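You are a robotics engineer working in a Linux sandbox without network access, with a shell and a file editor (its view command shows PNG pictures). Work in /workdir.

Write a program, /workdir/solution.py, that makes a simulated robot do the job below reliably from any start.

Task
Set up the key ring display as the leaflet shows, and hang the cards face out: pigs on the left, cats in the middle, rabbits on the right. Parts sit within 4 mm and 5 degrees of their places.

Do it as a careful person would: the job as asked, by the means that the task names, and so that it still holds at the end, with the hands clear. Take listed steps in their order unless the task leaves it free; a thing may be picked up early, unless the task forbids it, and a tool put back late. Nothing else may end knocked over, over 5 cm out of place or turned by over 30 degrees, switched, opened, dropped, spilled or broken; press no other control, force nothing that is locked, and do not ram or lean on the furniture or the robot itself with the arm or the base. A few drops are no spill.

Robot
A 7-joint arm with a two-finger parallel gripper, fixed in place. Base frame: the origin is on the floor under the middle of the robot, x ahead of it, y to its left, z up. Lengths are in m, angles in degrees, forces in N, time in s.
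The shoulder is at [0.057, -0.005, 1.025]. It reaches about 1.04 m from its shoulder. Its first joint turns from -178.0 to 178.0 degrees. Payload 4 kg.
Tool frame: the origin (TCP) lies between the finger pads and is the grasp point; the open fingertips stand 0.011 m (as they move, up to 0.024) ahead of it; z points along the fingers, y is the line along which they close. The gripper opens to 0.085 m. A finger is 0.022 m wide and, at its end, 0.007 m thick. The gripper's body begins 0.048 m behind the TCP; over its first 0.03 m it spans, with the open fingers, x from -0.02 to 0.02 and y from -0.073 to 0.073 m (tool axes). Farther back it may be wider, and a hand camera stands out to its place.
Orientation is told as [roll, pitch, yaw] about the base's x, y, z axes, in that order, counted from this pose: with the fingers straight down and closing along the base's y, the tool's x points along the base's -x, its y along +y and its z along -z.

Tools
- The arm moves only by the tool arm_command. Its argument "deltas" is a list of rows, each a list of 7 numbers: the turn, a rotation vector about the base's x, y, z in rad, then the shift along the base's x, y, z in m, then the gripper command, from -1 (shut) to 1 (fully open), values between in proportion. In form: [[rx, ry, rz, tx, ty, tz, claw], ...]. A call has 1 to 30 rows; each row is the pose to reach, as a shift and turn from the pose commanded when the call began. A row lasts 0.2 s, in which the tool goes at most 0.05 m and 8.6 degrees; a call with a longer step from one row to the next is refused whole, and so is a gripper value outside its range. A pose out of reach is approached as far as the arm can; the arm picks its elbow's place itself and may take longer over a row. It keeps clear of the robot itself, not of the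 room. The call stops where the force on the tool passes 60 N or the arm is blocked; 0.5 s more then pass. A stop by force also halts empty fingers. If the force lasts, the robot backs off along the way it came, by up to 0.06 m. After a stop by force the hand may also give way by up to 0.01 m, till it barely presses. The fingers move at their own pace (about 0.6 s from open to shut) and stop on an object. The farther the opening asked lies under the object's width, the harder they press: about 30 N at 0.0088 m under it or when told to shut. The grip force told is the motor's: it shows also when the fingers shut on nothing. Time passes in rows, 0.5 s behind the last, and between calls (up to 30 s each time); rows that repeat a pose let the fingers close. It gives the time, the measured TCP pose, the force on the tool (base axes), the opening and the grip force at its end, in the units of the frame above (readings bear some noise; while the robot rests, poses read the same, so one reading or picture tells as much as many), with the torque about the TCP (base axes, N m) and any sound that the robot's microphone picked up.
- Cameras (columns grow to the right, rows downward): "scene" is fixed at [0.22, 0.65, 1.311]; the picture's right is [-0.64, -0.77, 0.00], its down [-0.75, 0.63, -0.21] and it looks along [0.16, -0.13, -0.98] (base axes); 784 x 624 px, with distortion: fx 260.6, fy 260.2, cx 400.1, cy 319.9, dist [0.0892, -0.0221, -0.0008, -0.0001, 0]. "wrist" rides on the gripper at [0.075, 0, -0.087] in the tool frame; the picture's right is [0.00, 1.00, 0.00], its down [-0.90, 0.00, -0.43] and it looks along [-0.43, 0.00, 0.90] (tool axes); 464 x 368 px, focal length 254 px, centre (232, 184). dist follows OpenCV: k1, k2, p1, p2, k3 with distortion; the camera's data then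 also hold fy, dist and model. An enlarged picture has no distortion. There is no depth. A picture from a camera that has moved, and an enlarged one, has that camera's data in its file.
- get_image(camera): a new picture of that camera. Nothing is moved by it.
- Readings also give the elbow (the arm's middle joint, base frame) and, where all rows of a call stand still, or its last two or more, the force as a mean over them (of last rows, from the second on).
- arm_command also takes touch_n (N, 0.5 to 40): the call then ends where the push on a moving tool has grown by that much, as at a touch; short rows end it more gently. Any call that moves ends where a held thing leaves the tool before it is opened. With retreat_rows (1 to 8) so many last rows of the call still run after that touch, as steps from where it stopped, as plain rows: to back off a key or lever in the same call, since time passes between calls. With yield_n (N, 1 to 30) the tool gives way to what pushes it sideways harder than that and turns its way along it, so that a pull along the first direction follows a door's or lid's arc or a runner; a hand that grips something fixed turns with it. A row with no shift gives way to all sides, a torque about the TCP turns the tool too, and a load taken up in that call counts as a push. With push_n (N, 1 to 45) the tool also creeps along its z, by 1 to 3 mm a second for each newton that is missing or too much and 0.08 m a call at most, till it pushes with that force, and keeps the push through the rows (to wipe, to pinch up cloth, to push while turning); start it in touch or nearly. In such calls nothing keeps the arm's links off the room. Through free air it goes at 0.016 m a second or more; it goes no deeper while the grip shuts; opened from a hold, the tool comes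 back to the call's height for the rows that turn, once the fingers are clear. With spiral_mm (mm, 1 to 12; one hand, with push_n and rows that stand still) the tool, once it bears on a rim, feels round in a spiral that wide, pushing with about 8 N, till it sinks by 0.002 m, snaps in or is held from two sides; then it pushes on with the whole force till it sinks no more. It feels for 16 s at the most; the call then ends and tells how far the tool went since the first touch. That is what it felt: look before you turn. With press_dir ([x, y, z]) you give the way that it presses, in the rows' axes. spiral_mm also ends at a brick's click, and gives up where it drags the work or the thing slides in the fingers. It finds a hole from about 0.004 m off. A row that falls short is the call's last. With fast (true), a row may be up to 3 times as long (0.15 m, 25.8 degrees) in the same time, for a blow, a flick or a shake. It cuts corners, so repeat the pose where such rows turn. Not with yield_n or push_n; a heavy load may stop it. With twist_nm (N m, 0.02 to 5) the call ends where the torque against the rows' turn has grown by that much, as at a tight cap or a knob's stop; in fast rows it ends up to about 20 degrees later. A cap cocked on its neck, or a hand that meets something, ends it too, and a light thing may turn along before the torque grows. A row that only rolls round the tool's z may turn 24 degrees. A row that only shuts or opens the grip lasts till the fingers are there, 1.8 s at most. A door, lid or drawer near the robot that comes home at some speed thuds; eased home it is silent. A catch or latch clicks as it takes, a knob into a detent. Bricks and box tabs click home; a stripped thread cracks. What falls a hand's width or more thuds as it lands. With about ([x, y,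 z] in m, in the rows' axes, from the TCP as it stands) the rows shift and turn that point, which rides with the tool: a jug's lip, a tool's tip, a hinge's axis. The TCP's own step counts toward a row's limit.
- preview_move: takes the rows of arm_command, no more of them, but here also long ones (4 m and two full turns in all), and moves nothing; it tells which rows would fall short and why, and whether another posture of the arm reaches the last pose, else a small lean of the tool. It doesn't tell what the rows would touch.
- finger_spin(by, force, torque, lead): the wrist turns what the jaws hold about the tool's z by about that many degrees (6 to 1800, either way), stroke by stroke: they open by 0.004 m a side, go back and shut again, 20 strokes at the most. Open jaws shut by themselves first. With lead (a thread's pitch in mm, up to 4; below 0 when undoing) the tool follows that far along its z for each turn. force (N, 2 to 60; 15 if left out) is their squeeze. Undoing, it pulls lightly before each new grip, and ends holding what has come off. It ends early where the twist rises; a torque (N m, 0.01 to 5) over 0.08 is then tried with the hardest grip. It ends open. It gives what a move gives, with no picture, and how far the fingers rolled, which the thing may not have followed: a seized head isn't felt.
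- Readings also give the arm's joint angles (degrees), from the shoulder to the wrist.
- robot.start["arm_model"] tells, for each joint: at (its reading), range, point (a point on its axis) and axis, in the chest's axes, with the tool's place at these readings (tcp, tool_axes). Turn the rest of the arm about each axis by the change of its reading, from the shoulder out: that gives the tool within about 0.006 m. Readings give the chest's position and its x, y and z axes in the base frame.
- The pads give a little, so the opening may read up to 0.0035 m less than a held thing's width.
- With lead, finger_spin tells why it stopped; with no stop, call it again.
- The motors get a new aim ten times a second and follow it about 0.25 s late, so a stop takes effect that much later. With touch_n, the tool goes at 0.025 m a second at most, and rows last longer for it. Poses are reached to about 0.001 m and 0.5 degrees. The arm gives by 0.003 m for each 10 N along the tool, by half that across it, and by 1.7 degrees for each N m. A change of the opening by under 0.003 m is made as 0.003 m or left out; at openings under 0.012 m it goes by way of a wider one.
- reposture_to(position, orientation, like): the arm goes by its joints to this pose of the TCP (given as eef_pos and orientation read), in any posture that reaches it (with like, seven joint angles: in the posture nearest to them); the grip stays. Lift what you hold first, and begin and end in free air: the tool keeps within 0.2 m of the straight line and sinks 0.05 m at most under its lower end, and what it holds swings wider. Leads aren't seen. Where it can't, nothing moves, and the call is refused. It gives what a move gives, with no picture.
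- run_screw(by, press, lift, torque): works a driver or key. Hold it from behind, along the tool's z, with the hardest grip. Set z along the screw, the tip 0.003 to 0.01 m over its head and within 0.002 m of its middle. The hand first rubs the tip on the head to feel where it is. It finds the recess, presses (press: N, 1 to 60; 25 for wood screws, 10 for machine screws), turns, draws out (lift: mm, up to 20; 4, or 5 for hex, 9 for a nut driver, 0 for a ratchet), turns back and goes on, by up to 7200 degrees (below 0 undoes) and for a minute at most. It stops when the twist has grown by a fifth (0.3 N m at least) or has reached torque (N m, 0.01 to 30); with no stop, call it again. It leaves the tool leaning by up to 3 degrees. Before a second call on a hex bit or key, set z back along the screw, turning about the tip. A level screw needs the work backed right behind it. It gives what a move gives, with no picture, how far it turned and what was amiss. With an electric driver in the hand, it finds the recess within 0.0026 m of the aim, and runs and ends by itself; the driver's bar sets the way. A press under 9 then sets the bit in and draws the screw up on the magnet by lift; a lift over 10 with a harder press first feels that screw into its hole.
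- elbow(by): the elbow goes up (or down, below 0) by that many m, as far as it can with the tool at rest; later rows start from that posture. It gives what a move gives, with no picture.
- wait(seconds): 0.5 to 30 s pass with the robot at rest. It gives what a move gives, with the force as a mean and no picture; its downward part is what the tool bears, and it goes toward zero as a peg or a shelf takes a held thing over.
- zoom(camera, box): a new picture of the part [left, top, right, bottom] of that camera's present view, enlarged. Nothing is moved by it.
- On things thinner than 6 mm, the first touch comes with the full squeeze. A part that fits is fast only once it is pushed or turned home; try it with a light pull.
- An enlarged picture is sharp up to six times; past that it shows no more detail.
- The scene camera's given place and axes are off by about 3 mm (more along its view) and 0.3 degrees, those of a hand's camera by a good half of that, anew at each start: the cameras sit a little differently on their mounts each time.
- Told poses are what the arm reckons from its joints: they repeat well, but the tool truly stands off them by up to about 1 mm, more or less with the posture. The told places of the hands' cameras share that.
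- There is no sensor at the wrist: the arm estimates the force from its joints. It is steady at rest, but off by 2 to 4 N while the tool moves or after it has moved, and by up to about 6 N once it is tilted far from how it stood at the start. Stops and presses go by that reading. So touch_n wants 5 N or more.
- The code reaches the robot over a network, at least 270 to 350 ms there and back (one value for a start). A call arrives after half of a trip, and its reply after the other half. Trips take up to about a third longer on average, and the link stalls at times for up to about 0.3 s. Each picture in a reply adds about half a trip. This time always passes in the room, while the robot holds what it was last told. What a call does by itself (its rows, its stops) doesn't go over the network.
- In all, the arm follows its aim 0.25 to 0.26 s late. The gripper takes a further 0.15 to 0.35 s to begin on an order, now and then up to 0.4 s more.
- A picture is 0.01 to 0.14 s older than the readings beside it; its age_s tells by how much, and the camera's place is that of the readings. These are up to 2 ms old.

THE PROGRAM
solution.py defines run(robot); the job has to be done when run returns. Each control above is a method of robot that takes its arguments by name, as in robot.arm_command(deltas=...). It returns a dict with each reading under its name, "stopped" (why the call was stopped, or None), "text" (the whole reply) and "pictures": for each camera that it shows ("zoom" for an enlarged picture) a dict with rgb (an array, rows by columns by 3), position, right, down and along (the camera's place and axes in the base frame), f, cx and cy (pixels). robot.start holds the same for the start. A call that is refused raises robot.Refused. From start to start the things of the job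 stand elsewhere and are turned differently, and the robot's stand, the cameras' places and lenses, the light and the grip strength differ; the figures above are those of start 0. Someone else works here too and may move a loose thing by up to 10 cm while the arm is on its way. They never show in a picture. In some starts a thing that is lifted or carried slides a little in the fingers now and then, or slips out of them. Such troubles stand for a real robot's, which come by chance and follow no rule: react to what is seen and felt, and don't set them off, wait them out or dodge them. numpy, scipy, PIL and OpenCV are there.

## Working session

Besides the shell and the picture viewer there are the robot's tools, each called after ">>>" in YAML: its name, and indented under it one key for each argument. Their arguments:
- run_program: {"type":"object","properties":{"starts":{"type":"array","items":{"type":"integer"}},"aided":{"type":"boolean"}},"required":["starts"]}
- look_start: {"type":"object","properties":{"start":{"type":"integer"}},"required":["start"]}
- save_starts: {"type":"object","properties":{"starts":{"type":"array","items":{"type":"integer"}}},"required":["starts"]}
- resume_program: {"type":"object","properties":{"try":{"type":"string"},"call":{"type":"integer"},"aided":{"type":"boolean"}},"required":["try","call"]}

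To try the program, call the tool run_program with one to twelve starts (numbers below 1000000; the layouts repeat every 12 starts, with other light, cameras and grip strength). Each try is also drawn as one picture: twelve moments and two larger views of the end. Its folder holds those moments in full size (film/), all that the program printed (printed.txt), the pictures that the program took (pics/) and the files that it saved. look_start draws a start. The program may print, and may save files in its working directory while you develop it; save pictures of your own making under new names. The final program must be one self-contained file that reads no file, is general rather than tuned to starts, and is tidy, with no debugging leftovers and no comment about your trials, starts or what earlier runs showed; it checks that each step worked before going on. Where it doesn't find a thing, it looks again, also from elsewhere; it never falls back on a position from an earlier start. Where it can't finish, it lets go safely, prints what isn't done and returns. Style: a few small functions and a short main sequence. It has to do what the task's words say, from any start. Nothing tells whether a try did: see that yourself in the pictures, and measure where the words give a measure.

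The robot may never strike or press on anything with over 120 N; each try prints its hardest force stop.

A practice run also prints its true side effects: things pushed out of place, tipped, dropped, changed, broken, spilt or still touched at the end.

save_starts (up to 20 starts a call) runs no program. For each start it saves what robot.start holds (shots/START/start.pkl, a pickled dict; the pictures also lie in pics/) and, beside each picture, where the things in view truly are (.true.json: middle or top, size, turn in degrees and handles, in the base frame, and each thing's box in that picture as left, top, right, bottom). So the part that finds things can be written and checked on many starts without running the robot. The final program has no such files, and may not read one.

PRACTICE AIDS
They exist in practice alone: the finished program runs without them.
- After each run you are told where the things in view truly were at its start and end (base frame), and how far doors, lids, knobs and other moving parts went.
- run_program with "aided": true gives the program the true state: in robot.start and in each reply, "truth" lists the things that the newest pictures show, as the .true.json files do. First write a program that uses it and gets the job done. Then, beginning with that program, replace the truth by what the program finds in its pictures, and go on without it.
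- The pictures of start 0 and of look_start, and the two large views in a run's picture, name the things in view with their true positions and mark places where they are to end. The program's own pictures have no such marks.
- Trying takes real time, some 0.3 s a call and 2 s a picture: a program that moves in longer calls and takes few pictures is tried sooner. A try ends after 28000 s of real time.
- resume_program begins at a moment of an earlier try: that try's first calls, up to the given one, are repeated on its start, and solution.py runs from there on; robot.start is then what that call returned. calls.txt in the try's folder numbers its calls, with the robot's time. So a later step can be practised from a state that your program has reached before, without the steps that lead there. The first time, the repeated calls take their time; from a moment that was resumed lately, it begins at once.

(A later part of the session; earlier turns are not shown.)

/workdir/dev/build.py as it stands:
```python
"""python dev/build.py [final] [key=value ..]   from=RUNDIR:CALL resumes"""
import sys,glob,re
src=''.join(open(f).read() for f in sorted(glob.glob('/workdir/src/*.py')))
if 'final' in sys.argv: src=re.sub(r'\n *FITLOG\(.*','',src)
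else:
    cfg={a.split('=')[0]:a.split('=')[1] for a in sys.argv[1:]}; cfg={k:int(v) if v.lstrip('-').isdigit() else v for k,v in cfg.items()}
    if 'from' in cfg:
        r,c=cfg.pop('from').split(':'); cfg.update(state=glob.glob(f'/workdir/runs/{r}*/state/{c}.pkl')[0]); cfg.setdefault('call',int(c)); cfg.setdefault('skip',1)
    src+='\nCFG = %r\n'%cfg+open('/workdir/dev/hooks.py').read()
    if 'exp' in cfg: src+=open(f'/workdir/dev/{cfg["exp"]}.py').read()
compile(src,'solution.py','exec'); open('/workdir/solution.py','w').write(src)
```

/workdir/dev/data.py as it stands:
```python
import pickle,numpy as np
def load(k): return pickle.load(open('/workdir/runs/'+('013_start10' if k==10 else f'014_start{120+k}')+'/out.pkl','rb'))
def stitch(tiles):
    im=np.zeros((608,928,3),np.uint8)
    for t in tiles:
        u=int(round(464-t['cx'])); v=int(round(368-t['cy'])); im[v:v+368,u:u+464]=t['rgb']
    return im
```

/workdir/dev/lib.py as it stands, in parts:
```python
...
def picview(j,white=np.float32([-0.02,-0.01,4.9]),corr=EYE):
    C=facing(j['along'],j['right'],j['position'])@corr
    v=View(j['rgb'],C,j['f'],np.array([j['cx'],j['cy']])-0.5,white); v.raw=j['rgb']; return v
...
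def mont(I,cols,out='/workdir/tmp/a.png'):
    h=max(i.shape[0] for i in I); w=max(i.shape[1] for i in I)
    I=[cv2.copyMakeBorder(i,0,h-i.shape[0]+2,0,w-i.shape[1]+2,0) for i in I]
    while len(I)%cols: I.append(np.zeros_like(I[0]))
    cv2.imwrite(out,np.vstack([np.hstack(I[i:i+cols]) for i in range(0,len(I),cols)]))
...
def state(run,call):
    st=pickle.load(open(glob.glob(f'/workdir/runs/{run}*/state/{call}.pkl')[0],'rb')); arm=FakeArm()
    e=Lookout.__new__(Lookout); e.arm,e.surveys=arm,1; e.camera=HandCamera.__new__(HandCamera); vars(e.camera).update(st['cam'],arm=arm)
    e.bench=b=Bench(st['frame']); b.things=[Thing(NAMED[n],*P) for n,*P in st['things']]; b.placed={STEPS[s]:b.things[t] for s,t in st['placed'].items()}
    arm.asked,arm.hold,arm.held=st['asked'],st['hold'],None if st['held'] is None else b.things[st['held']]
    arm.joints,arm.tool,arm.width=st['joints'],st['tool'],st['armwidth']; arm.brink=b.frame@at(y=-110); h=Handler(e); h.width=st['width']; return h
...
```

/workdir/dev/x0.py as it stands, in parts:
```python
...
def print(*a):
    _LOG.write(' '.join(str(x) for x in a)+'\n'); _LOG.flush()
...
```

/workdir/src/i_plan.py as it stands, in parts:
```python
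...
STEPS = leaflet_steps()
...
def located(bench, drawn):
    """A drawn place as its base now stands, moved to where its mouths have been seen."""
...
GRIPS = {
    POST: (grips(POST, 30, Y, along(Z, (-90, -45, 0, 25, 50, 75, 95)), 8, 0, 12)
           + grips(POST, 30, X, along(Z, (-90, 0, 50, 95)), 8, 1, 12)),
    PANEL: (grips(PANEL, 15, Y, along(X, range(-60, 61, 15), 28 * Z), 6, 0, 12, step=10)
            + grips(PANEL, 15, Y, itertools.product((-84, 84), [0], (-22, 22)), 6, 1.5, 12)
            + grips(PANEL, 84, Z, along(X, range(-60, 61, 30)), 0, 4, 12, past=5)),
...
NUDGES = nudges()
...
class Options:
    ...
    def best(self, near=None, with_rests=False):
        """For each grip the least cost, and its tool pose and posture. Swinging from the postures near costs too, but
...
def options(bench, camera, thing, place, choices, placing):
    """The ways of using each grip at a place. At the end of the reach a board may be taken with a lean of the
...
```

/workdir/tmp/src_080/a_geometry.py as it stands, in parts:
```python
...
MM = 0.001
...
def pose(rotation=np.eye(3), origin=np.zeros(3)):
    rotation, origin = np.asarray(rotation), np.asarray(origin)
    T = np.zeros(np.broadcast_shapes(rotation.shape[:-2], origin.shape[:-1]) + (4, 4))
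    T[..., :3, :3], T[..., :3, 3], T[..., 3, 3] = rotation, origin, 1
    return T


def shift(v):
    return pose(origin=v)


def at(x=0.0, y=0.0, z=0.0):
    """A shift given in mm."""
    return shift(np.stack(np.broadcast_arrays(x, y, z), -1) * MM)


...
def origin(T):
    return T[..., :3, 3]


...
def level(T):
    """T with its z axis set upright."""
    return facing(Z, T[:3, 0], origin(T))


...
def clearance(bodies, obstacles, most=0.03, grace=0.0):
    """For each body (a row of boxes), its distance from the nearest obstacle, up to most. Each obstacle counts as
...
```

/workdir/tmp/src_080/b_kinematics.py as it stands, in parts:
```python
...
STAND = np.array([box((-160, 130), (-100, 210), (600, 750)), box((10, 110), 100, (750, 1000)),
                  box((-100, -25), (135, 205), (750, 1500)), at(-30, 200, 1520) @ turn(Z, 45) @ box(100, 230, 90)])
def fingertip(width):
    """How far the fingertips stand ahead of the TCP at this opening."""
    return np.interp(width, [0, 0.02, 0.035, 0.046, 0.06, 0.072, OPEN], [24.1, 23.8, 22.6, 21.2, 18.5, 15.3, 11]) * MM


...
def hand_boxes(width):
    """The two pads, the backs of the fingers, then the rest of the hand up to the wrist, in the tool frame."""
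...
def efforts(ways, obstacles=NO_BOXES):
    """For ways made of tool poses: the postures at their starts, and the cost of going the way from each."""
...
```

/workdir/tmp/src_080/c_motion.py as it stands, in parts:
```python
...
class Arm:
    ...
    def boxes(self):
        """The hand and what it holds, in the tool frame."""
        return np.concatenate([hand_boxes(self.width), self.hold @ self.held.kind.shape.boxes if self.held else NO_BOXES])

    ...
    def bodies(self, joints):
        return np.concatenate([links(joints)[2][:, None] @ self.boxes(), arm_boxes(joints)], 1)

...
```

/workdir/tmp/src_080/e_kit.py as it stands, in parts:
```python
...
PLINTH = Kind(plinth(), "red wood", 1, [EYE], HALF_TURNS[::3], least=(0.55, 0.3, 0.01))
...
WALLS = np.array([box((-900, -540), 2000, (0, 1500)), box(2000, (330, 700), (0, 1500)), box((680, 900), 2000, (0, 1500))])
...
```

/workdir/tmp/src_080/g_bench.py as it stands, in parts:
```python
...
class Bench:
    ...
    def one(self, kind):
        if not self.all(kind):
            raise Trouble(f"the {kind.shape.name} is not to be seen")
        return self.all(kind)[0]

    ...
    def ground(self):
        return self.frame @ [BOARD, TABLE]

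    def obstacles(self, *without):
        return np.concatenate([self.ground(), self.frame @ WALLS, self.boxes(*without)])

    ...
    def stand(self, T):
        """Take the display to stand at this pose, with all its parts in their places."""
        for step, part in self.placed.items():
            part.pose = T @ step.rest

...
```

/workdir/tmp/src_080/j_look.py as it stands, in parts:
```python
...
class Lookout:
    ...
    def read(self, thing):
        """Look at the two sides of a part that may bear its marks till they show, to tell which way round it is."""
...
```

```bash
cd /workdir && export OMP_NUM_THREADS=1 OPENBLAS_NUM_THREADS=1 && grep -n "^STAND\|^WALLS\|^UNKNOWN" -B1 -A2 src/*.py; cat > tmp/tq.py <<'E'
exec(open('/workdir/dev/lib.py').read())
import os
for run in sys.argv[1:]:
    call=max(int(f[:-4]) for f in os.listdir(f'/workdir/runs/{run}/state'))
    h=state(run,call); b=h.bench; arm=h.arm; arm.held=None; arm.width=0; b.stand(level(b.one(PLINTH).pose))
    up=located(b,STEPS[1]).pose
    ways=np.stack([up@at(x=-35)@NUDGES,up@NUDGES],1); ways=ways[clearance(ways[:,1:]@hand_boxes(0),b.boxes(b.placed[STEPS[1]]))>8*MM]
    j,s=efforts(ways,h.eyes.obstacles()); c=s.min(1); print(run,np.isfinite(c).sum(),arm.joints.round())
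    for k in np.argsort(c)[:4]:
        q=j[k,s[k].argmin()]; B=arm.bodies(q[None])
        print('  ',round(c[k],2),q.round(),(inv(up)@ways[k,1])[:3,2],[round(clearance(B,o,0.2)[0]/MM) for o in (b.ground(),b.frame@WALLS,STAND,b.boxes())])
E
python tmp/tq.py 075_start59 073_start55 075_start57 073_start46
```

```text
src/b_kinematics.py-8-NO_BOXES = np.zeros((0, 4, 4))
src/b_kinematics.py:9:STAND = np.array([box((-160, 130), (-100, 210), (600, 750)), box((10, 110), 100, (750, 1000)),
src/b_kinematics.py-10-                  box((-100, -25), (135, 205), (750, 1500)), at(-30, 200, 1520) @ turn(Z, 45) @ box(100, 230, 90)])
src/b_kinematics.py-11-
--
src/e_kit.py-134-AHEAD = at(290, 490, 750) @ turn(Z, -45)    # about where the bench is, seen from the robot
src/e_kit.py:135:WALLS = np.array([box((-900, -540), 2000, (0, 1500)), box(2000, (330, 700), (0, 1500)), box((680, 900), 2000, (0, 1500))])
src/e_kit.py-136-BOARD, TABLE = box(880, 330, (-9, 0)), box(1400, (-230, 700), (-300, -9))
src/e_kit.py-137-IN_RACK = products(at(*np.transpose(RACK_SLOTS), 6), HALF_TURNS[::3])
--
src/j_look.py-2-
src/j_look.py:3:UNKNOWN = np.array([box(1000, 500, (0, 110)), box(1300, (200, 450), (0, 280))])
src/j_look.py-4-DISPLAY_FRONT = products(at(x=np.arange(-120, 121, 60)), at(z=np.arange(0, 241, 60)), at(y=-50))
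src/j_look.py-5-PEG_TIP = np.array([((2.4, y, 25), Z) for y in (-1.5, -0.5, 0.5, 1.5)]
075_start59 26 [ 17.  22. -38.  92.  -2.  58. 155.]
   0.13 [92. 49.  0. 52. 30. 82. 35.] [ 0.38  0.32 -0.87] [194, 192, 34, 36]
   0.17 [92. 50.  0. 51. 30. 83. 81.] [ 0.38  0.32 -0.87] [196, 174, 34, 36]
   0.19 [ 92.  50.   0.  51.  30.  83. -99.] [ 0.38  0.32 -0.87] [196, 174, 34, 36]
   0.24 [  92.   49.    0.   52.   30.   82. -145.] [ 0.38  0.32 -0.87] [194, 192, 34, 36]
073_start55 10 [  42.   19.  -43.   91. -153.  -51.  -52.]
   0.34 [ 96.  55. -18.  56.  66.  82. -18.] [ 0.38  0.66 -0.64] [196, 178, 21, 33]
   0.34 [ 95.  55. -18.  55.  66.  82.  28.] [ 0.38  0.66 -0.64] [199, 176, 22, 34]
   0.47 [ 94.  64. -34.  60. -84. -98.  13.] [ 0.47  0.81 -0.34] [178, 146, 27, 32]
   0.47 [  96.   55.  -18.   56. -114.  -82.  -18.] [ 0.38  0.66 -0.64] [196, 178, 21, 33]
075_start57 8 [  90.   42.  -23.   93. -112.  -80.  -14.]
   0.44 [ 97.  57. -17.  50.  65.  85.  29.] [ 0.38  0.66 -0.64] [198, 166, 18, 34]
   0.46 [ 97.  57. -18.  51.  65.  85. -17.] [ 0.38  0.66 -0.64] [196, 168, 17, 34]
   0.5 [  96.   67.  -33.   54.  -84. -100.   16.] [ 0.47  0.81 -0.34] [178, 134, 21, 32]
   0.52 [  96.   67.  -33.   55.  -84. -100.  -30.] [ 0.47  0.81 -0.34] [169, 143, 21, 32]
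073_start46 34 [88. 38. -2. 62. 37. 85. 92.]
   0.13 [87. 45.  0. 60. 31. 78. 35.] [ 0.38  0.32 -0.87] [193, 185, 49, 36]
   0.17 [94. 52.  0. 60. 49. 83. 22.] [ 0.59  0.49 -0.64] [194, 111, 26, 36]
   0.17 [87. 46.  0. 58. 31. 79. 81.] [ 0.38  0.32 -0.87] [195, 168, 49, 36]
   0.18 [ 95.  52.   0.  61.  49.  83. -24.] [ 0.59  0.49 -0.64] [192, 101, 25, 36]
```

```bash
cd /workdir && export OMP_NUM_THREADS=1 OPENBLAS_NUM_THREADS=1 && python dev/build.py final && python -c "import solution; print(len(solution.NUDGES))" && cp solution.py tmp/final_081.py && cp -r src tmp/src_081 && diff tmp/final_080.py solution.py; md5sum solution.py
```

```text
126
1457c1457
<     for panel, height in zip(panels, (85, 169)):
---
>     for panel, height, way_on in zip(panels, (85, 169), (20.5, 21.5)):
1461c1461
<         steps += pegs + [Place(kind, shift(origin(tip @ at(z=-20.5))) @ turn(X, 3) @ at(z=-26.3), tip[:3, 2], 22.3 * MM,
---
>         steps += pegs + [Place(kind, shift(origin(tip @ at(z=-way_on))) @ turn(X, 3) @ at(z=-26.3), tip[:3, 2], (way_on + 1.8) * MM,
1594a1595,1602
> def nudges():
>     """Tool poses in a post's axes, with a corner of the shut fingertips against its outer face near the top."""
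>     ways = products(turn(Z, np.arange(-60.0, 61, 20)), turn(Y, np.array([20.0, 40, 60])), facing(X, Z), SPINS[::3])
>     corners = apply(ways[:, None] @ hand_boxes(0)[:2], CORNERS).reshape(len(ways), -1, 3)
>     tools = at(x=-14.9, z=90) @ shift(-corners[np.arange(len(ways)), corners[..., 0].argmax(1)]) @ ways
>     return tools[clearance(tools[:, None] @ hand_boxes(0)[2:], POST.shape.boxes) > MM]
> 
> 
1609a1618
> NUDGES = nudges()
2386a2396,2412
>     def plumb_posts(self):
>         """Push the posts upright from outside: an upper panel that has shifted sideways holds one of them aslant."""
>         arm, bench = self.arm, self.bench
>         self.eyes.face_display()
>         self.eyes.follow(origin(bench.one(PLINTH).pose))
>         arm.fingers(0)
>         for step in [step for step in STEPS if step.kind is POST]:
>             upright = located(bench, step).pose
>             ways = np.stack([upright @ at(x=-35) @ NUDGES, upright @ NUDGES], 1)
>             ways = ways[clearance(ways[:, 1:] @ hand_boxes(0), bench.boxes(bench.placed[step])) > 8 * MM]
>             joints, strain = efforts(ways, self.eyes.obstacles())
>             costs = (strain + swing(joints, arm.joints)).min(1)
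>             for start, tool in ways[np.argsort(costs)[:min(4, np.isfinite(costs).sum())]]:
>                 if arm.reach(start, self.eyes.obstacles(), [tool]):
>                     arm.follow(np.concatenate([straight(arm.tool, tool, 4 * MM), [tool, tool], straight(tool, start, 8 * MM)]))
>                     break
> 
2660a2687
>     hands.plumb_posts()
5c8bfb34268a1cc22506bd376f6fa6d2  solution.py
```

>>> run_program:
  starts: [316,317,318,319,320,321,322,323]

```text
start 316: the program ran to its end; ended at 2830 s after 1104 calls; force stops 0; side effects: none; picture: runs/081_start316/film.png
truly, at the start (base frame, m): display plinth middle [0.263, 0.42, 0.764], turned -156.0 degrees; grooved post middle [0.004, 0.569, 0.764], turned -117.0 degrees; grooved post middle [0.05, 0.615, 0.764], turned -117.0 degrees; peg panel middle [0.18, 0.753, 0.797], turned -44.0 degrees; dark wooden peg middle [0.403, 0.264, 0.78], turned -44.0 degrees; pig key ring card middle [0.58, 0.319, 0.792], turned -44.0 degrees; dark wooden peg middle [0.443, 0.225, 0.78], turned -44.0 degrees; cat key ring card middle [0.681, 0.322, 0.755], turned -45.0 degrees; dark wooden peg middle [0.481, 0.186, 0.78], turned -45.0 degrees; rabbit key ring card middle [0.564, 0.376, 0.761], turned -35.0 degrees; peg panel middle [0.142, 0.714, 0.797], turned -44.0 degrees; dark wooden peg middle [0.366, 0.225, 0.78], turned -44.0 degrees; pig key ring card middle [0.664, 0.205, 0.756], turned 136.0 degrees; dark wooden peg middle [0.405, 0.186, 0.78], turned -44.0 degrees; cat key ring card middle [0.474, 0.325, 0.792], turned -44.0 degrees; dark wooden peg middle [0.444, 0.148, 0.78], turned -44.0 degrees
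truly, at the end (base frame, m): display plinth middle [0.335, 0.491, 0.764], turned -46.0 degrees; grooved post middle [0.268, 0.578, 0.866], turned -46.0 degrees; grooved post middle [0.421, 0.42, 0.866], turned 134.0 degrees; peg panel middle [0.345, 0.498, 0.905], turned -46.0 degrees; dark wooden peg middle [0.287, 0.529, 0.85], turned -48.0 degrees; pig key ring card middle [0.586, 0.313, 0.797], turned -43.0 degrees; dark wooden peg middle [0.33, 0.485, 0.851], turned -72.0 degrees; cat key ring card middle [0.205, 0.402, 0.756], turned -135.0 degrees; peg panel middle [0.344, 0.499, 0.821], turned -46.0 degrees; dark wooden peg middle [0.372, 0.441, 0.85], turned -59.0 degrees; pig key ring card middle [0.102, 0.504, 0.756], turned -134.0 degrees; cat key ring card middle [0.474, 0.325, 0.792], turned -44.0 degrees; rabbit key ring card middle [-0.001, 0.606, 0.756], turned -135.0 degrees; green header sign middle [0.343, 0.5, 0.973], turned -46.0 degrees; white clay finial middle [0.424, 0.416, 0.982], turned 18.0 degrees; white clay finial middle [0.265, 0.582, 0.982], turned -168.0 degrees
Trouble with 11 of 20 parts in place: the blue card can't be reached
Trouble with 11 of 20 parts in place: the blue card can't be reached
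Trouble with 11 of 20 parts in place: the blue card can't be reached
Trouble with 11 of 20 parts in place: the blue card can't be reached
Trouble with 11 of 20 parts in place: the blue card can't be reached
Trouble with 11 of 20 parts in place: the blue card can't be reached
Trouble with 11 of 20 parts in place: the blue card can't be reached
Trouble with 11 of 20 parts in place: the blue card can't be reached
Trouble with 11 of 20 parts in place: the blue card can't be reached
Trouble with 11 of 20 parts in place: the blue card can't be reached
Not done: pink card, yellow card, blue card, peg, peg, peg, pink card, yellow card, blue card

start 317: the program ran to its end; ended at 2043 s after 1038 calls; force stops 0; side effects: none; picture: runs/081_start317/film.png
truly, at the start (base frame, m): display plinth middle [0.286, 0.607, 0.764], turned -52.0 degrees; grooved post middle [-0.094, 0.618, 0.764], turned 43.0 degrees; grooved post middle [-0.048, 0.665, 0.764], turned 43.0 degrees; peg panel middle [0.081, 0.804, 0.797], turned -44.0 degrees; dark wooden peg middle [0.308, 0.316, 0.78], turned -44.0 degrees; pig key ring card middle [0.528, 0.421, 0.756], turned 28.0 degrees; dark wooden peg middle [0.348, 0.278, 0.78], turned -44.0 degrees; cat key ring card middle [0.549, 0.351, 0.761], turned -44.0 degrees; dark wooden peg middle [0.387, 0.24, 0.78], turned -44.0 degrees; rabbit key ring card middle [0.427, 0.428, 0.792], turned -44.0 degrees; peg panel middle [0.043, 0.765, 0.797], turned -44.0 degrees; dark wooden peg middle [0.27, 0.277, 0.78], turned -44.0 degrees; pig key ring card middle [0.596, 0.229, 0.744], turned 73.0 degrees; dark wooden peg middle [0.31, 0.239, 0.78], turned -44.0 degrees; cat key ring card middle [0.378, 0.378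, 0.792], turned -44.0 degrees; dark wooden peg middle [0.35, 0.201, 0.78], turned -44.0 degrees
truly, at the end (base frame, m): display plinth middle [0.262, 0.567, 0.764], turned -45.0 degrees; grooved post middle [0.193, 0.654, 0.866], turned -45.0 degrees; grooved post middle [0.349, 0.499, 0.866], turned 135.0 degrees; peg panel middle [0.271, 0.576, 0.905], turned -45.0 degrees; dark wooden peg middle [0.255, 0.562, 0.85], turned -135.0 degrees; pig key ring card middle [0.206, 0.599, 0.905], turned -44.0 degrees; dark wooden peg middle [0.299, 0.517, 0.849], turned -135.0 degrees; cat key ring card middle [0.25, 0.555, 0.905], turned -42.0 degrees; dark wooden peg middle [0.3, 0.517, 0.934], turned -36.0 degrees; rabbit key ring card middle [0.292, 0.51, 0.821], turned -45.0 degrees; peg panel middle [0.27, 0.577, 0.821], turned -45.0 degrees; dark wooden peg middle [0.257, 0.561, 0.934], turned -47.0 degrees; pig key ring card middle [0.206, 0.601, 0.821], turned -47.0 degrees; dark wooden peg middle [0.211, 0.605, 0.849], turned -134.0 degrees; cat key ring card middle [0.25, 0.557, 0.821], turned -47.0 degrees; dark wooden peg middle [0.212, 0.605, 0.934], turned -49.0 degrees
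Trouble with 11 of 20 parts in place: a thing slipped out of the fingers
The display is set up.

start 318: the program ran to its end; ended at 2370 s after 1134 calls; force stops 0; side effects: none; picture: runs/081_start318/film.png
truly, at the start (base frame, m): display plinth middle [0.303, 0.579, 0.764], turned -142.0 degrees; grooved post middle [-0.006, 0.63, 0.764], turned 41.0 degrees; grooved post middle [0.042, 0.674, 0.764], turned 41.0 degrees; peg panel middle [0.181, 0.803, 0.797], turned -48.0 degrees; dark wooden peg middle [0.373, 0.301, 0.78], turned -48.0 degrees; pig key ring card middle [0.61, 0.384, 0.756], turned 54.0 degrees; dark wooden peg middle [0.41, 0.26, 0.78], turned -48.0 degrees; cat key ring card middle [0.647, 0.373, 0.748], turned -137.0 degrees; dark wooden peg middle [0.447, 0.219, 0.78], turned -48.0 degrees; rabbit key ring card middle [0.521, 0.473, 0.756], turned 53.0 degrees; peg panel middle [0.14, 0.767, 0.797], turned -48.0 degrees; dark wooden peg middle [0.333, 0.265, 0.78], turned -48.0 degrees; pig key ring card middle [0.555, 0.238, 0.792], turned -48.0 degrees; dark wooden peg middle [0.37, 0.224, 0.78], turned -48.0 degrees; cat key ring card middle [0.448, 0.357, 0.792], turned -48.0 degrees; dark wooden peg middle [0.406, 0.183, 0.78], turned -48.0 degrees
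truly, at the end (base frame, m): display plinth middle [0.319, 0.53, 0.764], turned -49.0 degrees; grooved post middle [0.255, 0.622, 0.866], turned -49.0 degrees; grooved post middle [0.401, 0.456, 0.866], turned 131.0 degrees; peg panel middle [0.328, 0.539, 0.905], turned -49.0 degrees; dark wooden peg middle [0.271, 0.573, 0.85], turned -59.0 degrees; pig key ring card middle [0.266, 0.568, 0.904], turned -49.0 degrees; dark wooden peg middle [0.353, 0.478, 0.934], turned -57.0 degrees; cat key ring card middle [0.305, 0.519, 0.905], turned -48.0 degrees; dark wooden peg middle [0.312, 0.525, 0.934], turned -57.0 degrees; rabbit key ring card middle [0.345, 0.472, 0.821], turned -50.0 degrees; peg panel middle [0.328, 0.54, 0.821], turned -49.0 degrees; dark wooden peg middle [0.311, 0.525, 0.849], turned -139.0 degrees; pig key ring card middle [0.266, 0.569, 0.821], turned -49.0 degrees; dark wooden peg middle [0.27, 0.572, 0.933], turned -138.0 degrees; cat key ring card middle [0.306, 0.52, 0.821], turned -50.0 degrees; dark wooden peg middle [0.352, 0.478, 0.849], turned -54.0 degrees
The display is set up.

start 319: the program ran to its end; ended at 5282 s after 1791 calls; force stops 0; side effects: none; picture: runs/081_start319/film.png
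truly, at the start (base frame, m): display plinth middle [0.218, 0.622, 0.764], turned 50.0 degrees; grooved post middle [-0.046, 0.648, 0.764], turned 49.0 degrees; grooved post middle [0.0, 0.694, 0.764], turned 49.0 degrees; peg panel middle [0.132, 0.832, 0.797], turned -45.0 degrees; dark wooden peg middle [0.35, 0.34, 0.78], turned -45.0 degrees; pig key ring card middle [0.565, 0.523, 0.744], turned 129.0 degrees; dark wooden peg middle [0.389, 0.301, 0.78], turned -45.0 degrees; cat key ring card middle [0.66, 0.358, 0.756], turned 21.0 degrees; dark wooden peg middle [0.428, 0.262, 0.78], turned -45.0 degrees; rabbit key ring card middle [0.471, 0.45, 0.792], turned -45.0 degrees; peg panel middle [0.093, 0.793, 0.797], turned -45.0 degrees; dark wooden peg middle [0.312, 0.302, 0.78], turned -45.0 degrees; pig key ring card middle [0.478, 0.261, 0.76], turned -66.0 degrees; dark wooden peg middle [0.351, 0.263, 0.78], turned -45.0 degrees; cat key ring card middle [0.338, 0.417, 0.756], turned 93.0 degrees; dark wooden peg middle [0.39, 0.224, 0.78], turned -45.0 degrees
truly, at the end (base frame, m): display plinth middle [0.28, 0.559, 0.764], turned -45.0 degrees; grooved post middle [0.211, 0.647, 0.866], turned -45.0 degrees; grooved post middle [0.367, 0.49, 0.866], turned 134.0 degrees; peg panel middle [0.288, 0.57, 0.905], turned -45.0 degrees; dark wooden peg middle [0.225, 0.608, 0.783], turned -131.0 degrees; pig key ring card middle [0.035, 0.6, 0.756], turned -45.0 degrees; dark wooden peg middle [0.319, 0.509, 0.85], turned -136.0 degrees; cat key ring card middle [0.361, 0.62, 0.753], turned 177.0 degrees; dark wooden peg middle [0.428, 0.262, 0.78], turned -45.0 degrees; rabbit key ring card middle [0.471, 0.45, 0.792], turned -45.0 degrees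; peg panel middle [0.29, 0.568, 0.821], turned -45.0 degrees; dark wooden peg middle [0.232, 0.597, 0.85], turned 147.0 degrees; pig key ring card middle [0.194, 0.444, 0.756], turned -127.0 degrees; dark wooden peg middle [0.351, 0.263, 0.78], turned -45.0 degrees; cat key ring card middle [-0.07, 0.742, 0.756], turned 44.0 degrees; dark wooden peg middle [0.276, 0.553, 0.85], turned -136.0 degrees
Trouble with 1 of 20 parts in place: a thing slipped out of the fingers
Trouble with 8 of 20 parts in place: a peg is not in its hole
Trouble with 11 of 20 parts in place: a thing slipped out of the fingers
Trouble with 11 of 20 parts in place: the peg could not be taken
Trouble with 11 of 20 parts in place: the peg could not be taken
Trouble with 11 of 20 parts in place: the pink card can't be reached
Trouble with 11 of 20 parts in place: the pink card can't be reached
Trouble with 11 of 20 parts in place: the pink card can't be reached
Trouble with 11 of 20 parts in place: the pink card can't be reached
Trouble with 11 of 20 parts in place: the pink card can't be reached
Trouble with 11 of 20 parts in place: the pink card can't be reached
Trouble with 11 of 20 parts in place: the pink card can't be reached
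Not done: pink card, yellow card, blue card, peg, peg, peg, pink card, yellow card, blue card

start 320: the program ran to its end; ended at 2759 s after 1318 calls; force stops 0; side effects: none; picture: runs/081_start320/film.png
truly, at the start (base frame, m): display plinth middle [0.226, 0.388, 0.764], turned -135.0 degrees; grooved post middle [-0.028, 0.565, 0.764], turned -127.0 degrees; grooved post middle [0.019, 0.61, 0.764], turned -127.0 degrees; peg panel middle [0.153, 0.744, 0.797], turned -46.0 degrees; dark wooden peg middle [0.361, 0.247, 0.78], turned -46.0 degrees; pig key ring card middle [0.657, 0.308, 0.746], turned 124.0 degrees; dark wooden peg middle [0.399, 0.207, 0.78], turned -46.0 degrees; cat key ring card middle [0.686, 0.247, 0.755], turned 20.0 degrees; dark wooden peg middle [0.437, 0.167, 0.78], turned -46.0 degrees; rabbit key ring card middle [0.508, 0.374, 0.761], turned -75.0 degrees; peg panel middle [0.114, 0.706, 0.797], turned -46.0 degrees; dark wooden peg middle [0.322, 0.21, 0.78], turned -46.0 degrees; pig key ring card middle [0.595, 0.132, 0.753], turned 135.0 degrees; dark wooden peg middle [0.36, 0.17, 0.78], turned -46.0 degrees; cat key ring card middle [0.417, 0.307, 0.761], turned 154.0 degrees; dark wooden peg middle [0.398, 0.13, 0.78], turned -46.0 degrees
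truly, at the end (base frame, m): display plinth middle [0.331, 0.505, 0.764], turned -47.0 degrees; grooved post middle [0.266, 0.594, 0.866], turned -47.0 degrees; grooved post middle [0.416, 0.433, 0.866], turned 133.0 degrees; peg panel middle [0.341, 0.514, 0.905], turned -47.0 degrees; dark wooden peg middle [0.368, 0.454, 0.934], turned 42.0 degrees; pig key ring card middle [0.28, 0.542, 0.821], turned -48.0 degrees; dark wooden peg middle [0.325, 0.499, 0.85], turned -137.0 degrees; cat key ring card middle [0.319, 0.494, 0.821], turned -47.0 degrees; dark wooden peg middle [0.325, 0.499, 0.934], turned -43.0 degrees; rabbit key ring card middle [0.361, 0.448, 0.905], turned -46.0 degrees; peg panel middle [0.34, 0.514, 0.821], turned -47.0 degrees; dark wooden peg middle [0.283, 0.545, 0.85], turned -48.0 degrees; pig key ring card middle [0.276, 0.538, 0.905], turned -47.0 degrees; dark wooden peg middle [0.282, 0.544, 0.933], turned 126.0 degrees; cat key ring card middle [0.318, 0.492, 0.905], turned -46.0 degrees; dark wooden peg middle [0.367, 0.454, 0.85], turned -55.0 degrees
Trouble with 19 of 20 parts in place: a thing slipped out of the fingers
The display is set up.

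start 321: the program ran to its end; ended at 3225 s after 1490 calls; force stops 0; side effects: none; picture: runs/081_start321/film.png
truly, at the start (base frame, m): display plinth middle [0.262, 0.524, 0.764], turned -161.0 degrees; grooved post middle [-0.046, 0.659, 0.764], turned -48.0 degrees; grooved post middle [0.001, 0.705, 0.764], turned -48.0 degrees; peg panel middle [0.133, 0.841, 0.797], turned -45.0 degrees; dark wooden peg middle [0.349, 0.348, 0.78], turned -45.0 degrees; pig key ring card middle [0.618, 0.462, 0.744], turned 114.0 degrees; dark wooden peg middle [0.388, 0.309, 0.78], turned -45.0 degrees; cat key ring card middle [0.583, 0.344, 0.792], turned -45.0 degrees; dark wooden peg middle [0.426, 0.27, 0.78], turned -45.0 degrees; rabbit key ring card middle [0.476, 0.54, 0.756], turned 62.0 degrees; peg panel middle [0.094, 0.803, 0.797], turned -45.0 degrees; dark wooden peg middle [0.311, 0.31, 0.78], turned -45.0 degrees; pig key ring card middle [0.533, 0.295, 0.792], turned -45.0 degrees; dark wooden peg middle [0.349, 0.271, 0.78], turned -45.0 degrees; cat key ring card middle [0.421, 0.409, 0.792], turned -45.0 degrees; dark wooden peg middle [0.388, 0.232, 0.78], turned -45.0 degrees
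truly, at the end (base frame, m): display plinth middle [0.271, 0.567, 0.764], turned -46.0 degrees; grooved post middle [0.204, 0.655, 0.866], turned -46.0 degrees; grooved post middle [0.357, 0.496, 0.866], turned 134.0 degrees; peg panel middle [0.28, 0.575, 0.821], turned -46.0 degrees; dark wooden peg middle [0.266, 0.56, 0.934], turned -55.0 degrees; pig key ring card middle [0.217, 0.6, 0.905], turned -46.0 degrees; dark wooden peg middle [0.307, 0.515, 0.85], turned -137.0 degrees; cat key ring card middle [0.256, 0.553, 0.821], turned -45.0 degrees; dark wooden peg middle [0.309, 0.516, 0.934], turned -39.0 degrees; rabbit key ring card middle [0.301, 0.509, 0.906], turned -45.0 degrees; peg panel middle [0.281, 0.575, 0.905], turned -46.0 degrees; dark wooden peg middle [0.22, 0.605, 0.849], turned 140.0 degrees; pig key ring card middle [0.214, 0.599, 0.821], turned -46.0 degrees; dark wooden peg middle [0.223, 0.605, 0.934], turned -56.0 degrees; cat key ring card middle [0.259, 0.554, 0.905], turned -47.0 degrees; dark wooden peg middle [0.264, 0.56, 0.85], turned -136.0 degrees
Trouble with 3 of 20 parts in place: a thing slipped out of the fingers
Trouble with 4 of 20 parts in place: a thing slipped out of the fingers
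Trouble with 4 of 20 parts in place: the panel has gone astray
Trouble with 4 of 20 parts in place: a thing slipped out of the fingers
Trouble with 4 of 20 parts in place: the panel did not go in
Trouble with 11 of 20 parts in place: a thing slipped out of the fingers
The display is set up.

start 322: the program ran to its end; ended at 3524 s after 1343 calls; force stops 0; side effects: none; picture: runs/081_start322/film.png
truly, at the start (base frame, m): display plinth middle [0.35, 0.441, 0.764], turned 23.0 degrees; grooved post middle [0.067, 0.573, 0.764], turned -114.0 degrees; grooved post middle [0.114, 0.618, 0.764], turned -114.0 degrees; peg panel middle [0.249, 0.752, 0.797], turned -46.0 degrees; dark wooden peg middle [0.455, 0.255, 0.78], turned -46.0 degrees; pig key ring card middle [0.634, 0.304, 0.792], turned -46.0 degrees; dark wooden peg middle [0.493, 0.215, 0.78], turned -46.0 degrees; cat key ring card middle [0.689, 0.246, 0.792], turned -46.0 degrees; dark wooden peg middle [0.531, 0.175, 0.78], turned -46.0 degrees; rabbit key ring card middle [0.639, 0.45, 0.744], turned 134.0 degrees; peg panel middle [0.209, 0.714, 0.797], turned -46.0 degrees; dark wooden peg middle [0.416, 0.218, 0.78], turned -46.0 degrees; pig key ring card middle [0.594, 0.193, 0.756], turned -136.0 degrees; dark wooden peg middle [0.454, 0.178, 0.78], turned -46.0 degrees; cat key ring card middle [0.471, 0.344, 0.756], turned 164.0 degrees; dark wooden peg middle [0.492, 0.138, 0.78], turned -46.0 degrees
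truly, at the end (base frame, m): display plinth middle [0.372, 0.462, 0.764], turned -46.0 degrees; grooved post middle [0.304, 0.549, 0.866], turned -46.0 degrees; grooved post middle [0.458, 0.391, 0.866], turned 134.0 degrees; peg panel middle [0.381, 0.47, 0.905], turned -46.0 degrees; dark wooden peg middle [0.367, 0.455, 0.85], turned -130.0 degrees; pig key ring card middle [0.637, 0.304, 0.792], turned -47.0 degrees; dark wooden peg middle [0.41, 0.411, 0.85], turned -49.0 degrees; cat key ring card middle [0.692, 0.246, 0.792], turned -47.0 degrees; dark wooden peg middle [0.531, 0.175, 0.78], turned -46.0 degrees; rabbit key ring card middle [0.007, 0.668, 0.756], turned 134.0 degrees; peg panel middle [0.381, 0.47, 0.821], turned -46.0 degrees; dark wooden peg middle [0.323, 0.5, 0.85], turned -59.0 degrees; pig key ring card middle [0.093, 0.577, 0.756], turned -137.0 degrees; cat key ring card middle [0.331, 0.287, 0.756], turned -137.0 degrees; dark wooden peg middle [0.492, 0.138, 0.78], turned -46.0 degrees; rabbit key ring card middle [0.494, 0.307, 0.756], turned -144.0 degrees
Trouble with 11 of 20 parts in place: the blue card has gone astray
Trouble with 11 of 20 parts in place: the blue card can't be reached
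Trouble with 11 of 20 parts in place: the blue card can't be reached
Trouble with 11 of 20 parts in place: the blue card can't be reached
Trouble with 11 of 20 parts in place: the blue card can't be reached
Trouble with 11 of 20 parts in place: the blue card can't be reached
Trouble with 11 of 20 parts in place: the blue card can't be reached
Trouble with 11 of 20 parts in place: the blue card can't be reached
Trouble with 11 of 20 parts in place: the blue card can't be reached
Trouble with 11 of 20 parts in place: the blue card can't be reached
Not done: pink card, yellow card, blue card, peg, peg, peg, pink card, yellow card, blue card

start 323: the program ran to its end; ended at 6128 s after 2511 calls; force stops 0; side effects: none; picture: runs/081_start323/film.png
truly, at the start (base frame, m): display plinth middle [0.28, 0.413, 0.764], turned 83.0 degrees; grooved post middle [-0.04, 0.547, 0.764], turned -25.0 degrees; grooved post middle [0.004, 0.594, 0.764], turned -25.0 degrees; peg panel middle [0.131, 0.736, 0.797], turned -43.0 degrees; dark wooden peg middle [0.366, 0.252, 0.78], turned -43.0 degrees; pig key ring card middle [0.542, 0.312, 0.792], turned -43.0 degrees; dark wooden peg middle [0.407, 0.214, 0.78], turned -43.0 degrees; cat key ring card middle [0.632, 0.312, 0.756], turned 37.0 degrees; dark wooden peg middle [0.447, 0.177, 0.78], turned -43.0 degrees; rabbit key ring card middle [0.547, 0.409, 0.755], turned -157.0 degrees; peg panel middle [0.093, 0.696, 0.797], turned -43.0 degrees; dark wooden peg middle [0.33, 0.212, 0.78], turned -43.0 degrees; pig key ring card middle [0.649, 0.197, 0.754], turned 146.0 degrees; dark wooden peg middle [0.37, 0.175, 0.78], turned -43.0 degrees; cat key ring card middle [0.436, 0.315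, 0.792], turned -43.0 degrees; dark wooden peg middle [0.41, 0.137, 0.78], turned -43.0 degrees
truly, at the end (base frame, m): display plinth middle [0.32, 0.503, 0.764], turned -43.0 degrees; grooved post middle [0.409, 0.437, 0.866], turned 137.0 degrees; grooved post middle [0.247, 0.586, 0.866], turned -43.0 degrees; peg panel middle [0.328, 0.513, 0.905], turned -43.0 degrees; dark wooden peg middle [0.323, 0.395, 0.764], turned -173.0 degrees; pig key ring card middle [0.154, 0.466, 0.756], turned 46.0 degrees; dark wooden peg middle [0.324, 0.481, 0.783], turned 54.0 degrees; cat key ring card middle [0.26, 0.296, 0.756], turned -43.0 degrees; dark wooden peg middle [0.312, 0.497, 0.85], turned -32.0 degrees; rabbit key ring card middle [0.365, 0.405, 0.782], turned -7.0 degrees; peg panel middle [0.327, 0.512, 0.821], turned -43.0 degrees; dark wooden peg middle [0.064, 0.477, 0.753], turned 3.0 degrees; pig key ring card middle [-0.011, 0.555, 0.756], turned -44.0 degrees; dark wooden peg middle [0.267, 0.539, 0.85], turned 134.0 degrees; cat key ring card middle [-0.076, 0.645, 0.753], turned -147.0 degrees; dark wooden peg middle [0.282, 0.513, 0.783], turned 76.0 degrees
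Trouble with 18 of 20 parts in place: a thing slipped out of the fingers
Trouble with 19 of 20 parts in place: a thing slipped out of the fingers
Trouble with 18 of 20 parts in place: the yellow card can't be reached
Trouble with 18 of 20 parts in place: the yellow card can't be reached
Trouble with 16 of 20 parts in place: the yellow card can't be reached
Trouble with 15 of 20 parts in place: a peg is not in its hole
Trouble with 13 of 20 parts in place: a thing slipped out of the fingers
Trouble with 12 of 20 parts in place: a thing slipped out of the fingers
Trouble with 11 of 20 parts in place: a thing slipped out of the fingers
Not done: pink card, yellow card, blue card, peg, peg, peg, pink card, yellow card, blue card
```

```bash
cd /workdir; ls runs/081_start316 runs/081_start316/film; cat tmp/endpics.py; tail -60 runs/081_start316/calls.txt | awk '{print $1,$2,$4,$5}' | tr '\n' ';'
```

```text
runs/081_start316:
calls.txt
film
film.png
pics
printed.txt
solution.py

runs/081_start316/film:
00_0s.png
01_73s.png
02_151s.png
03_247s.png
04_386s.png
05_599s.png
06_917s.png
07_1174s.png
08_1457s.png
09_1798s.png
10_2362s.png
11_2830s.png
exec(open('/workdir/dev/lib.py').read())
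import os
I=[]
for run in sys.argv[1:]:
    f=sorted(glob.glob(f'/workdir/runs/{run}/pics/*_zoom.png'),key=lambda f:int(os.path.basename(f).split('_')[0]))
    g=[x for x in f[-40:] if json.load(open(x[:-4]+'.json'))['f']<420][-1]
    im=cv2.imread(g); j=json.load(open(g[:-4]+'.json'))
    if j['down'][2]>0: im=im[::-1,::-1].copy()
    cv2.putText(im,run,(5,20),0,0.6,(0,255,255),2); I.append(im)
mont(I,4 if len(I)>6 else 3)
1045 2679.1 zoom ;1046 2680.0 zoom ;1047 2693.2 reposture_to ;1048 2693.5 zoom ;1049 2706.3 arm_command ;1050 2708.9 arm_command ;1051 2712.4 reposture_to ;1052 2712.7 zoom ;1053 2713.2 zoom ;1054 2713.7 zoom ;1055 2714.2 zoom ;1056 2720.9 reposture_to ;1057 2721.2 zoom ;1058 2721.7 zoom ;1059 2722.2 zoom ;1060 2722.7 zoom ;1061 2726.9 reposture_to ;1062 2730.9 reposture_to ;1063 2733.6 reposture_to ;1064 2733.9 zoom ;1065 2734.4 zoom ;1066 2734.9 zoom ;1067 2735.3 zoom ;1068 2742.0 reposture_to ;1069 2753.9 reposture_to ;1070 2755.2 reposture_to ;1071 2755.5 zoom ;1072 2756.1 zoom ;1073 2756.5 zoom ;1074 2757.0 zoom ;1075 2769.0 reposture_to ;1076 2772.7 reposture_to ;1077 2774.7 reposture_to ;1078 2775.1 zoom ;1079 2775.9 zoom ;1080 2778.8 reposture_to ;1081 2780.3 reposture_to ;1082 2780.7 zoom ;1083 2781.6 zoom ;1084 2784.4 reposture_to ;1085 2784.8 zoom ;1086 2785.6 zoom ;1087 2789.1 reposture_to ;1088 2792.6 reposture_to ;1089 2795.9 reposture_to ;1090 2798.6 reposture_to ;1091 2801.2 reposture_to ;1092 2801.6 zoom ;1093 2802.4 zoom ;1094 2807.2 reposture_to ;1095 2810.8 reposture_to ;1096 2814.2 reposture_to ;1097 2814.6 zoom ;1098 2815.6 zoom ;1099 2820.1 reposture_to ;1100 2820.4 zoom ;1101 2821.2 zoom ;1102 2828.2 reposture_to ;1103 2828.6 zoom ;1104 2829.3 zoom ;
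```

View /workdir/runs/081_start316/film.png

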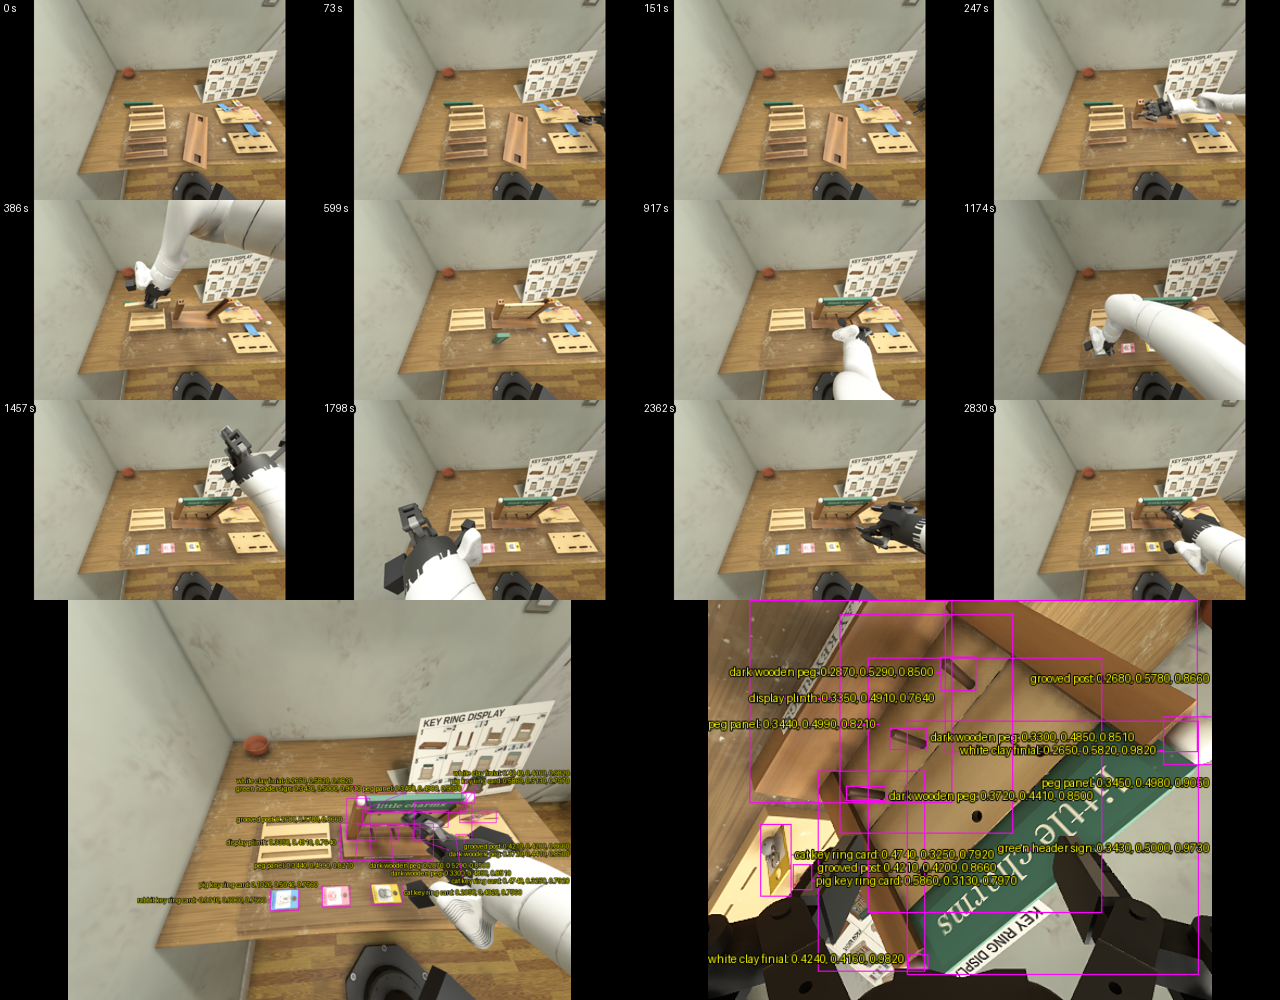

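View /workdir/runs/081_start322/film.png

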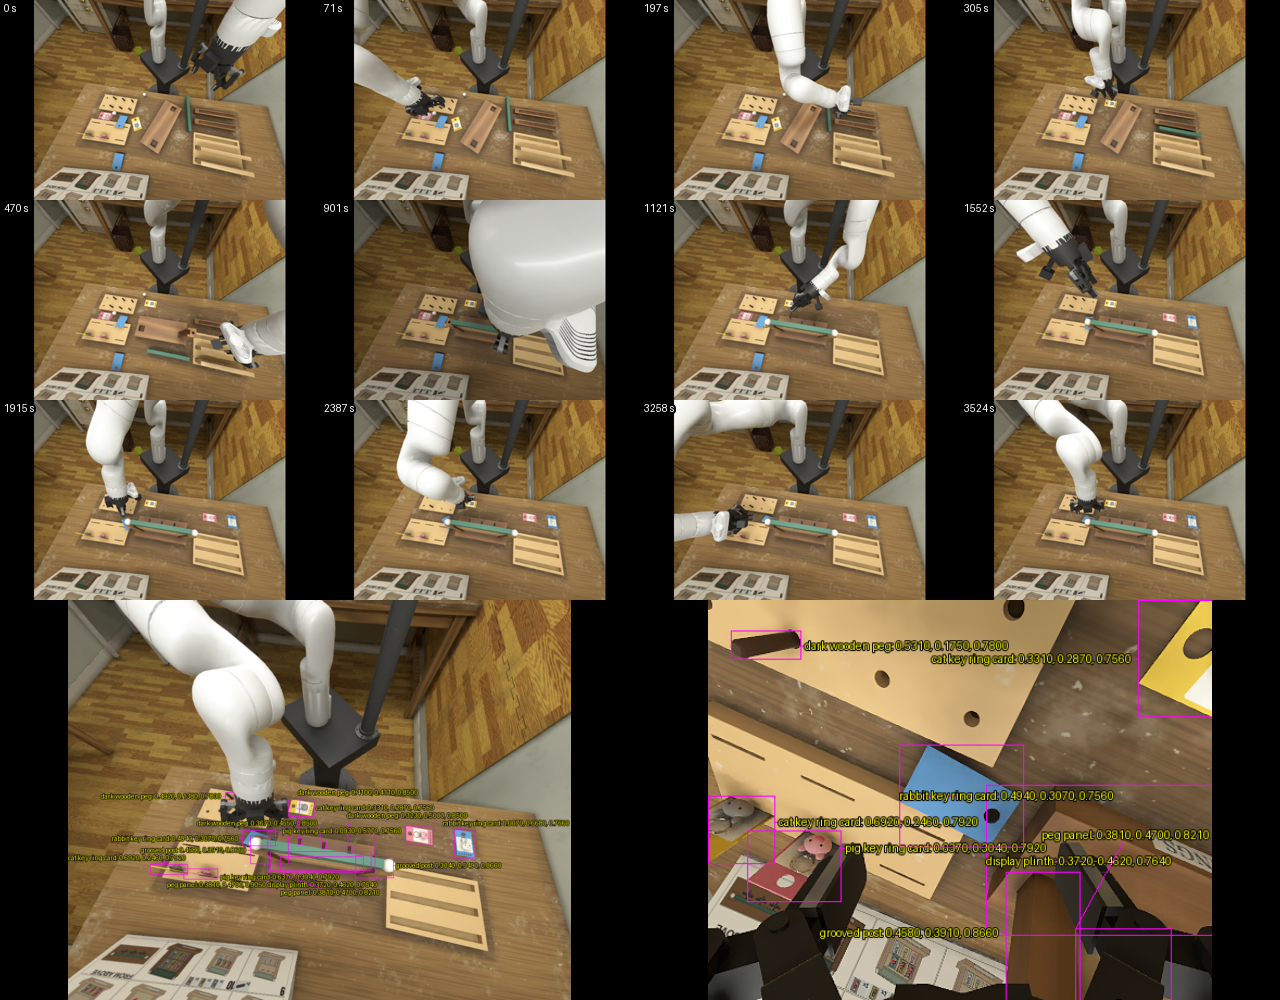

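```bash
cd /workdir && export OMP_NUM_THREADS=1 OPENBLAS_NUM_THREADS=1; for r in runs/079_* runs/080_* runs/081_*; do echo $r $(( ($(stat -c %Y $r/film.png) - $(stat -c %Y $(ls -tr $r/pics/*.png | head -1)))/60 ))min $(wc -l < $r/calls.txt) $(grep -o "with [0-9]* of 20 parts in place: a thing slip" $r/printed.txt | awk '{print $2}'); done; python - <<'E'
exec(open('/workdir/dev/lib.py').read())
import os
I=[]
for run,P in (('081_start316',[.58,.33,.77]),('081_start322',[.494,.307,.756]),('081_start319',[.225,.608,.783])):
    f=sorted(glob.glob(f'/workdir/runs/{run}/pics/*_zoom.png'),key=lambda f:int(os.path.basename(f).split('_')[0]))
    n=0;last=None
    for x in f[::-1]:
        j=json.load(open(x[:-4]+'.json')); d=np.array(P)-j['position']; z=d@j['along']
        u,v=j['cx']+j['f']*(d@j['right'])/z,j['cy']+j['f']*(d@j['down'])/z
        if z>0 and 80<u<384 and 60<v<308 and j['f']<700 and (last is None or norm(np.array(j['position'])-last)>0.05):
            I.append(cv2.imread(x)); n+=1; last=np.array(j['position'])
            if n==3: break
mont(I,3)
h=state('075_start57',1139); b=h.bench; h.arm.held=None
for s in STEPS[17:]:
    card=b.placed[s]; p=located(b,s); q=replace(p,pose=shift(p.out*MM)@p.pose,depth=p.depth-MM)
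    for x in (q,p):
        c=options(b,h.camera,card,x,GRIPS[s.kind],True).best()[0]; fl=np.array([round(g.flaw,1) for g in GRIPS[s.kind]]); n=len(fl)
        cls=np.array([round(origin(g.pose@shift(Z*fingertip(g.width)))[1]/MM*np.sign(g.pose[1,2])+11*abs(g.pose[1,0]),1) for g in GRIPS[s.kind]])
        print(s.kind.colour,{k:(int(np.isfinite(c[cls==k]).sum()),round(float(c[cls==k].min()),2)) for k in (1.4,4.5,8.0) if (cls==k).any()})
E
```

```text
runs/079_start300 0min 1108
runs/079_start301 0min 1073
runs/079_start302 0min 1390 8 11 17 17
runs/079_start303 0min 1209
runs/079_start304 0min 1332 3
runs/079_start305 0min 910
runs/079_start306 0min 1508
runs/079_start307 0min 1296
runs/080_start308 0min 1562 11 11 12 17
runs/080_start309 0min 1017
runs/080_start310 0min 1086
runs/080_start311 0min 1827 2 11 11 18 18
runs/080_start312 0min 1647
runs/080_start313 0min 1331 2 17
runs/080_start314 0min 1240 2 11 13
runs/080_start315 0min 1146 11
runs/081_start316 0min 1104
runs/081_start317 0min 1037 11
runs/081_start318 0min 1131
runs/081_start319 0min 1791 1 11
runs/081_start320 0min 1316 19
runs/081_start321 0min 1488 3 4 4 11
runs/081_start322 0min 1340
runs/081_start323 0min 2509 18 19 13 12 11
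pink {1.4: (40, 1.05), 4.5: (40, 0.79), 8.0: (32, 0.91)}
pink {1.4: (40, 1.05), 4.5: (38, 0.79), 8.0: (20, 1.06)}
yellow {1.4: (38, 1.23), 4.5: (38, 0.99), 8.0: (16, 1.27)}
yellow {1.4: (38, 1.27), 4.5: (32, 1.06), 8.0: (0, inf)}
blue {1.4: (32, 1.08), 4.5: (34, 1.14), 8.0: (28, 1.39)}
blue {1.4: (32, 1.12), 4.5: (32, 1.29), 8.0: (22, 1.39)}
```

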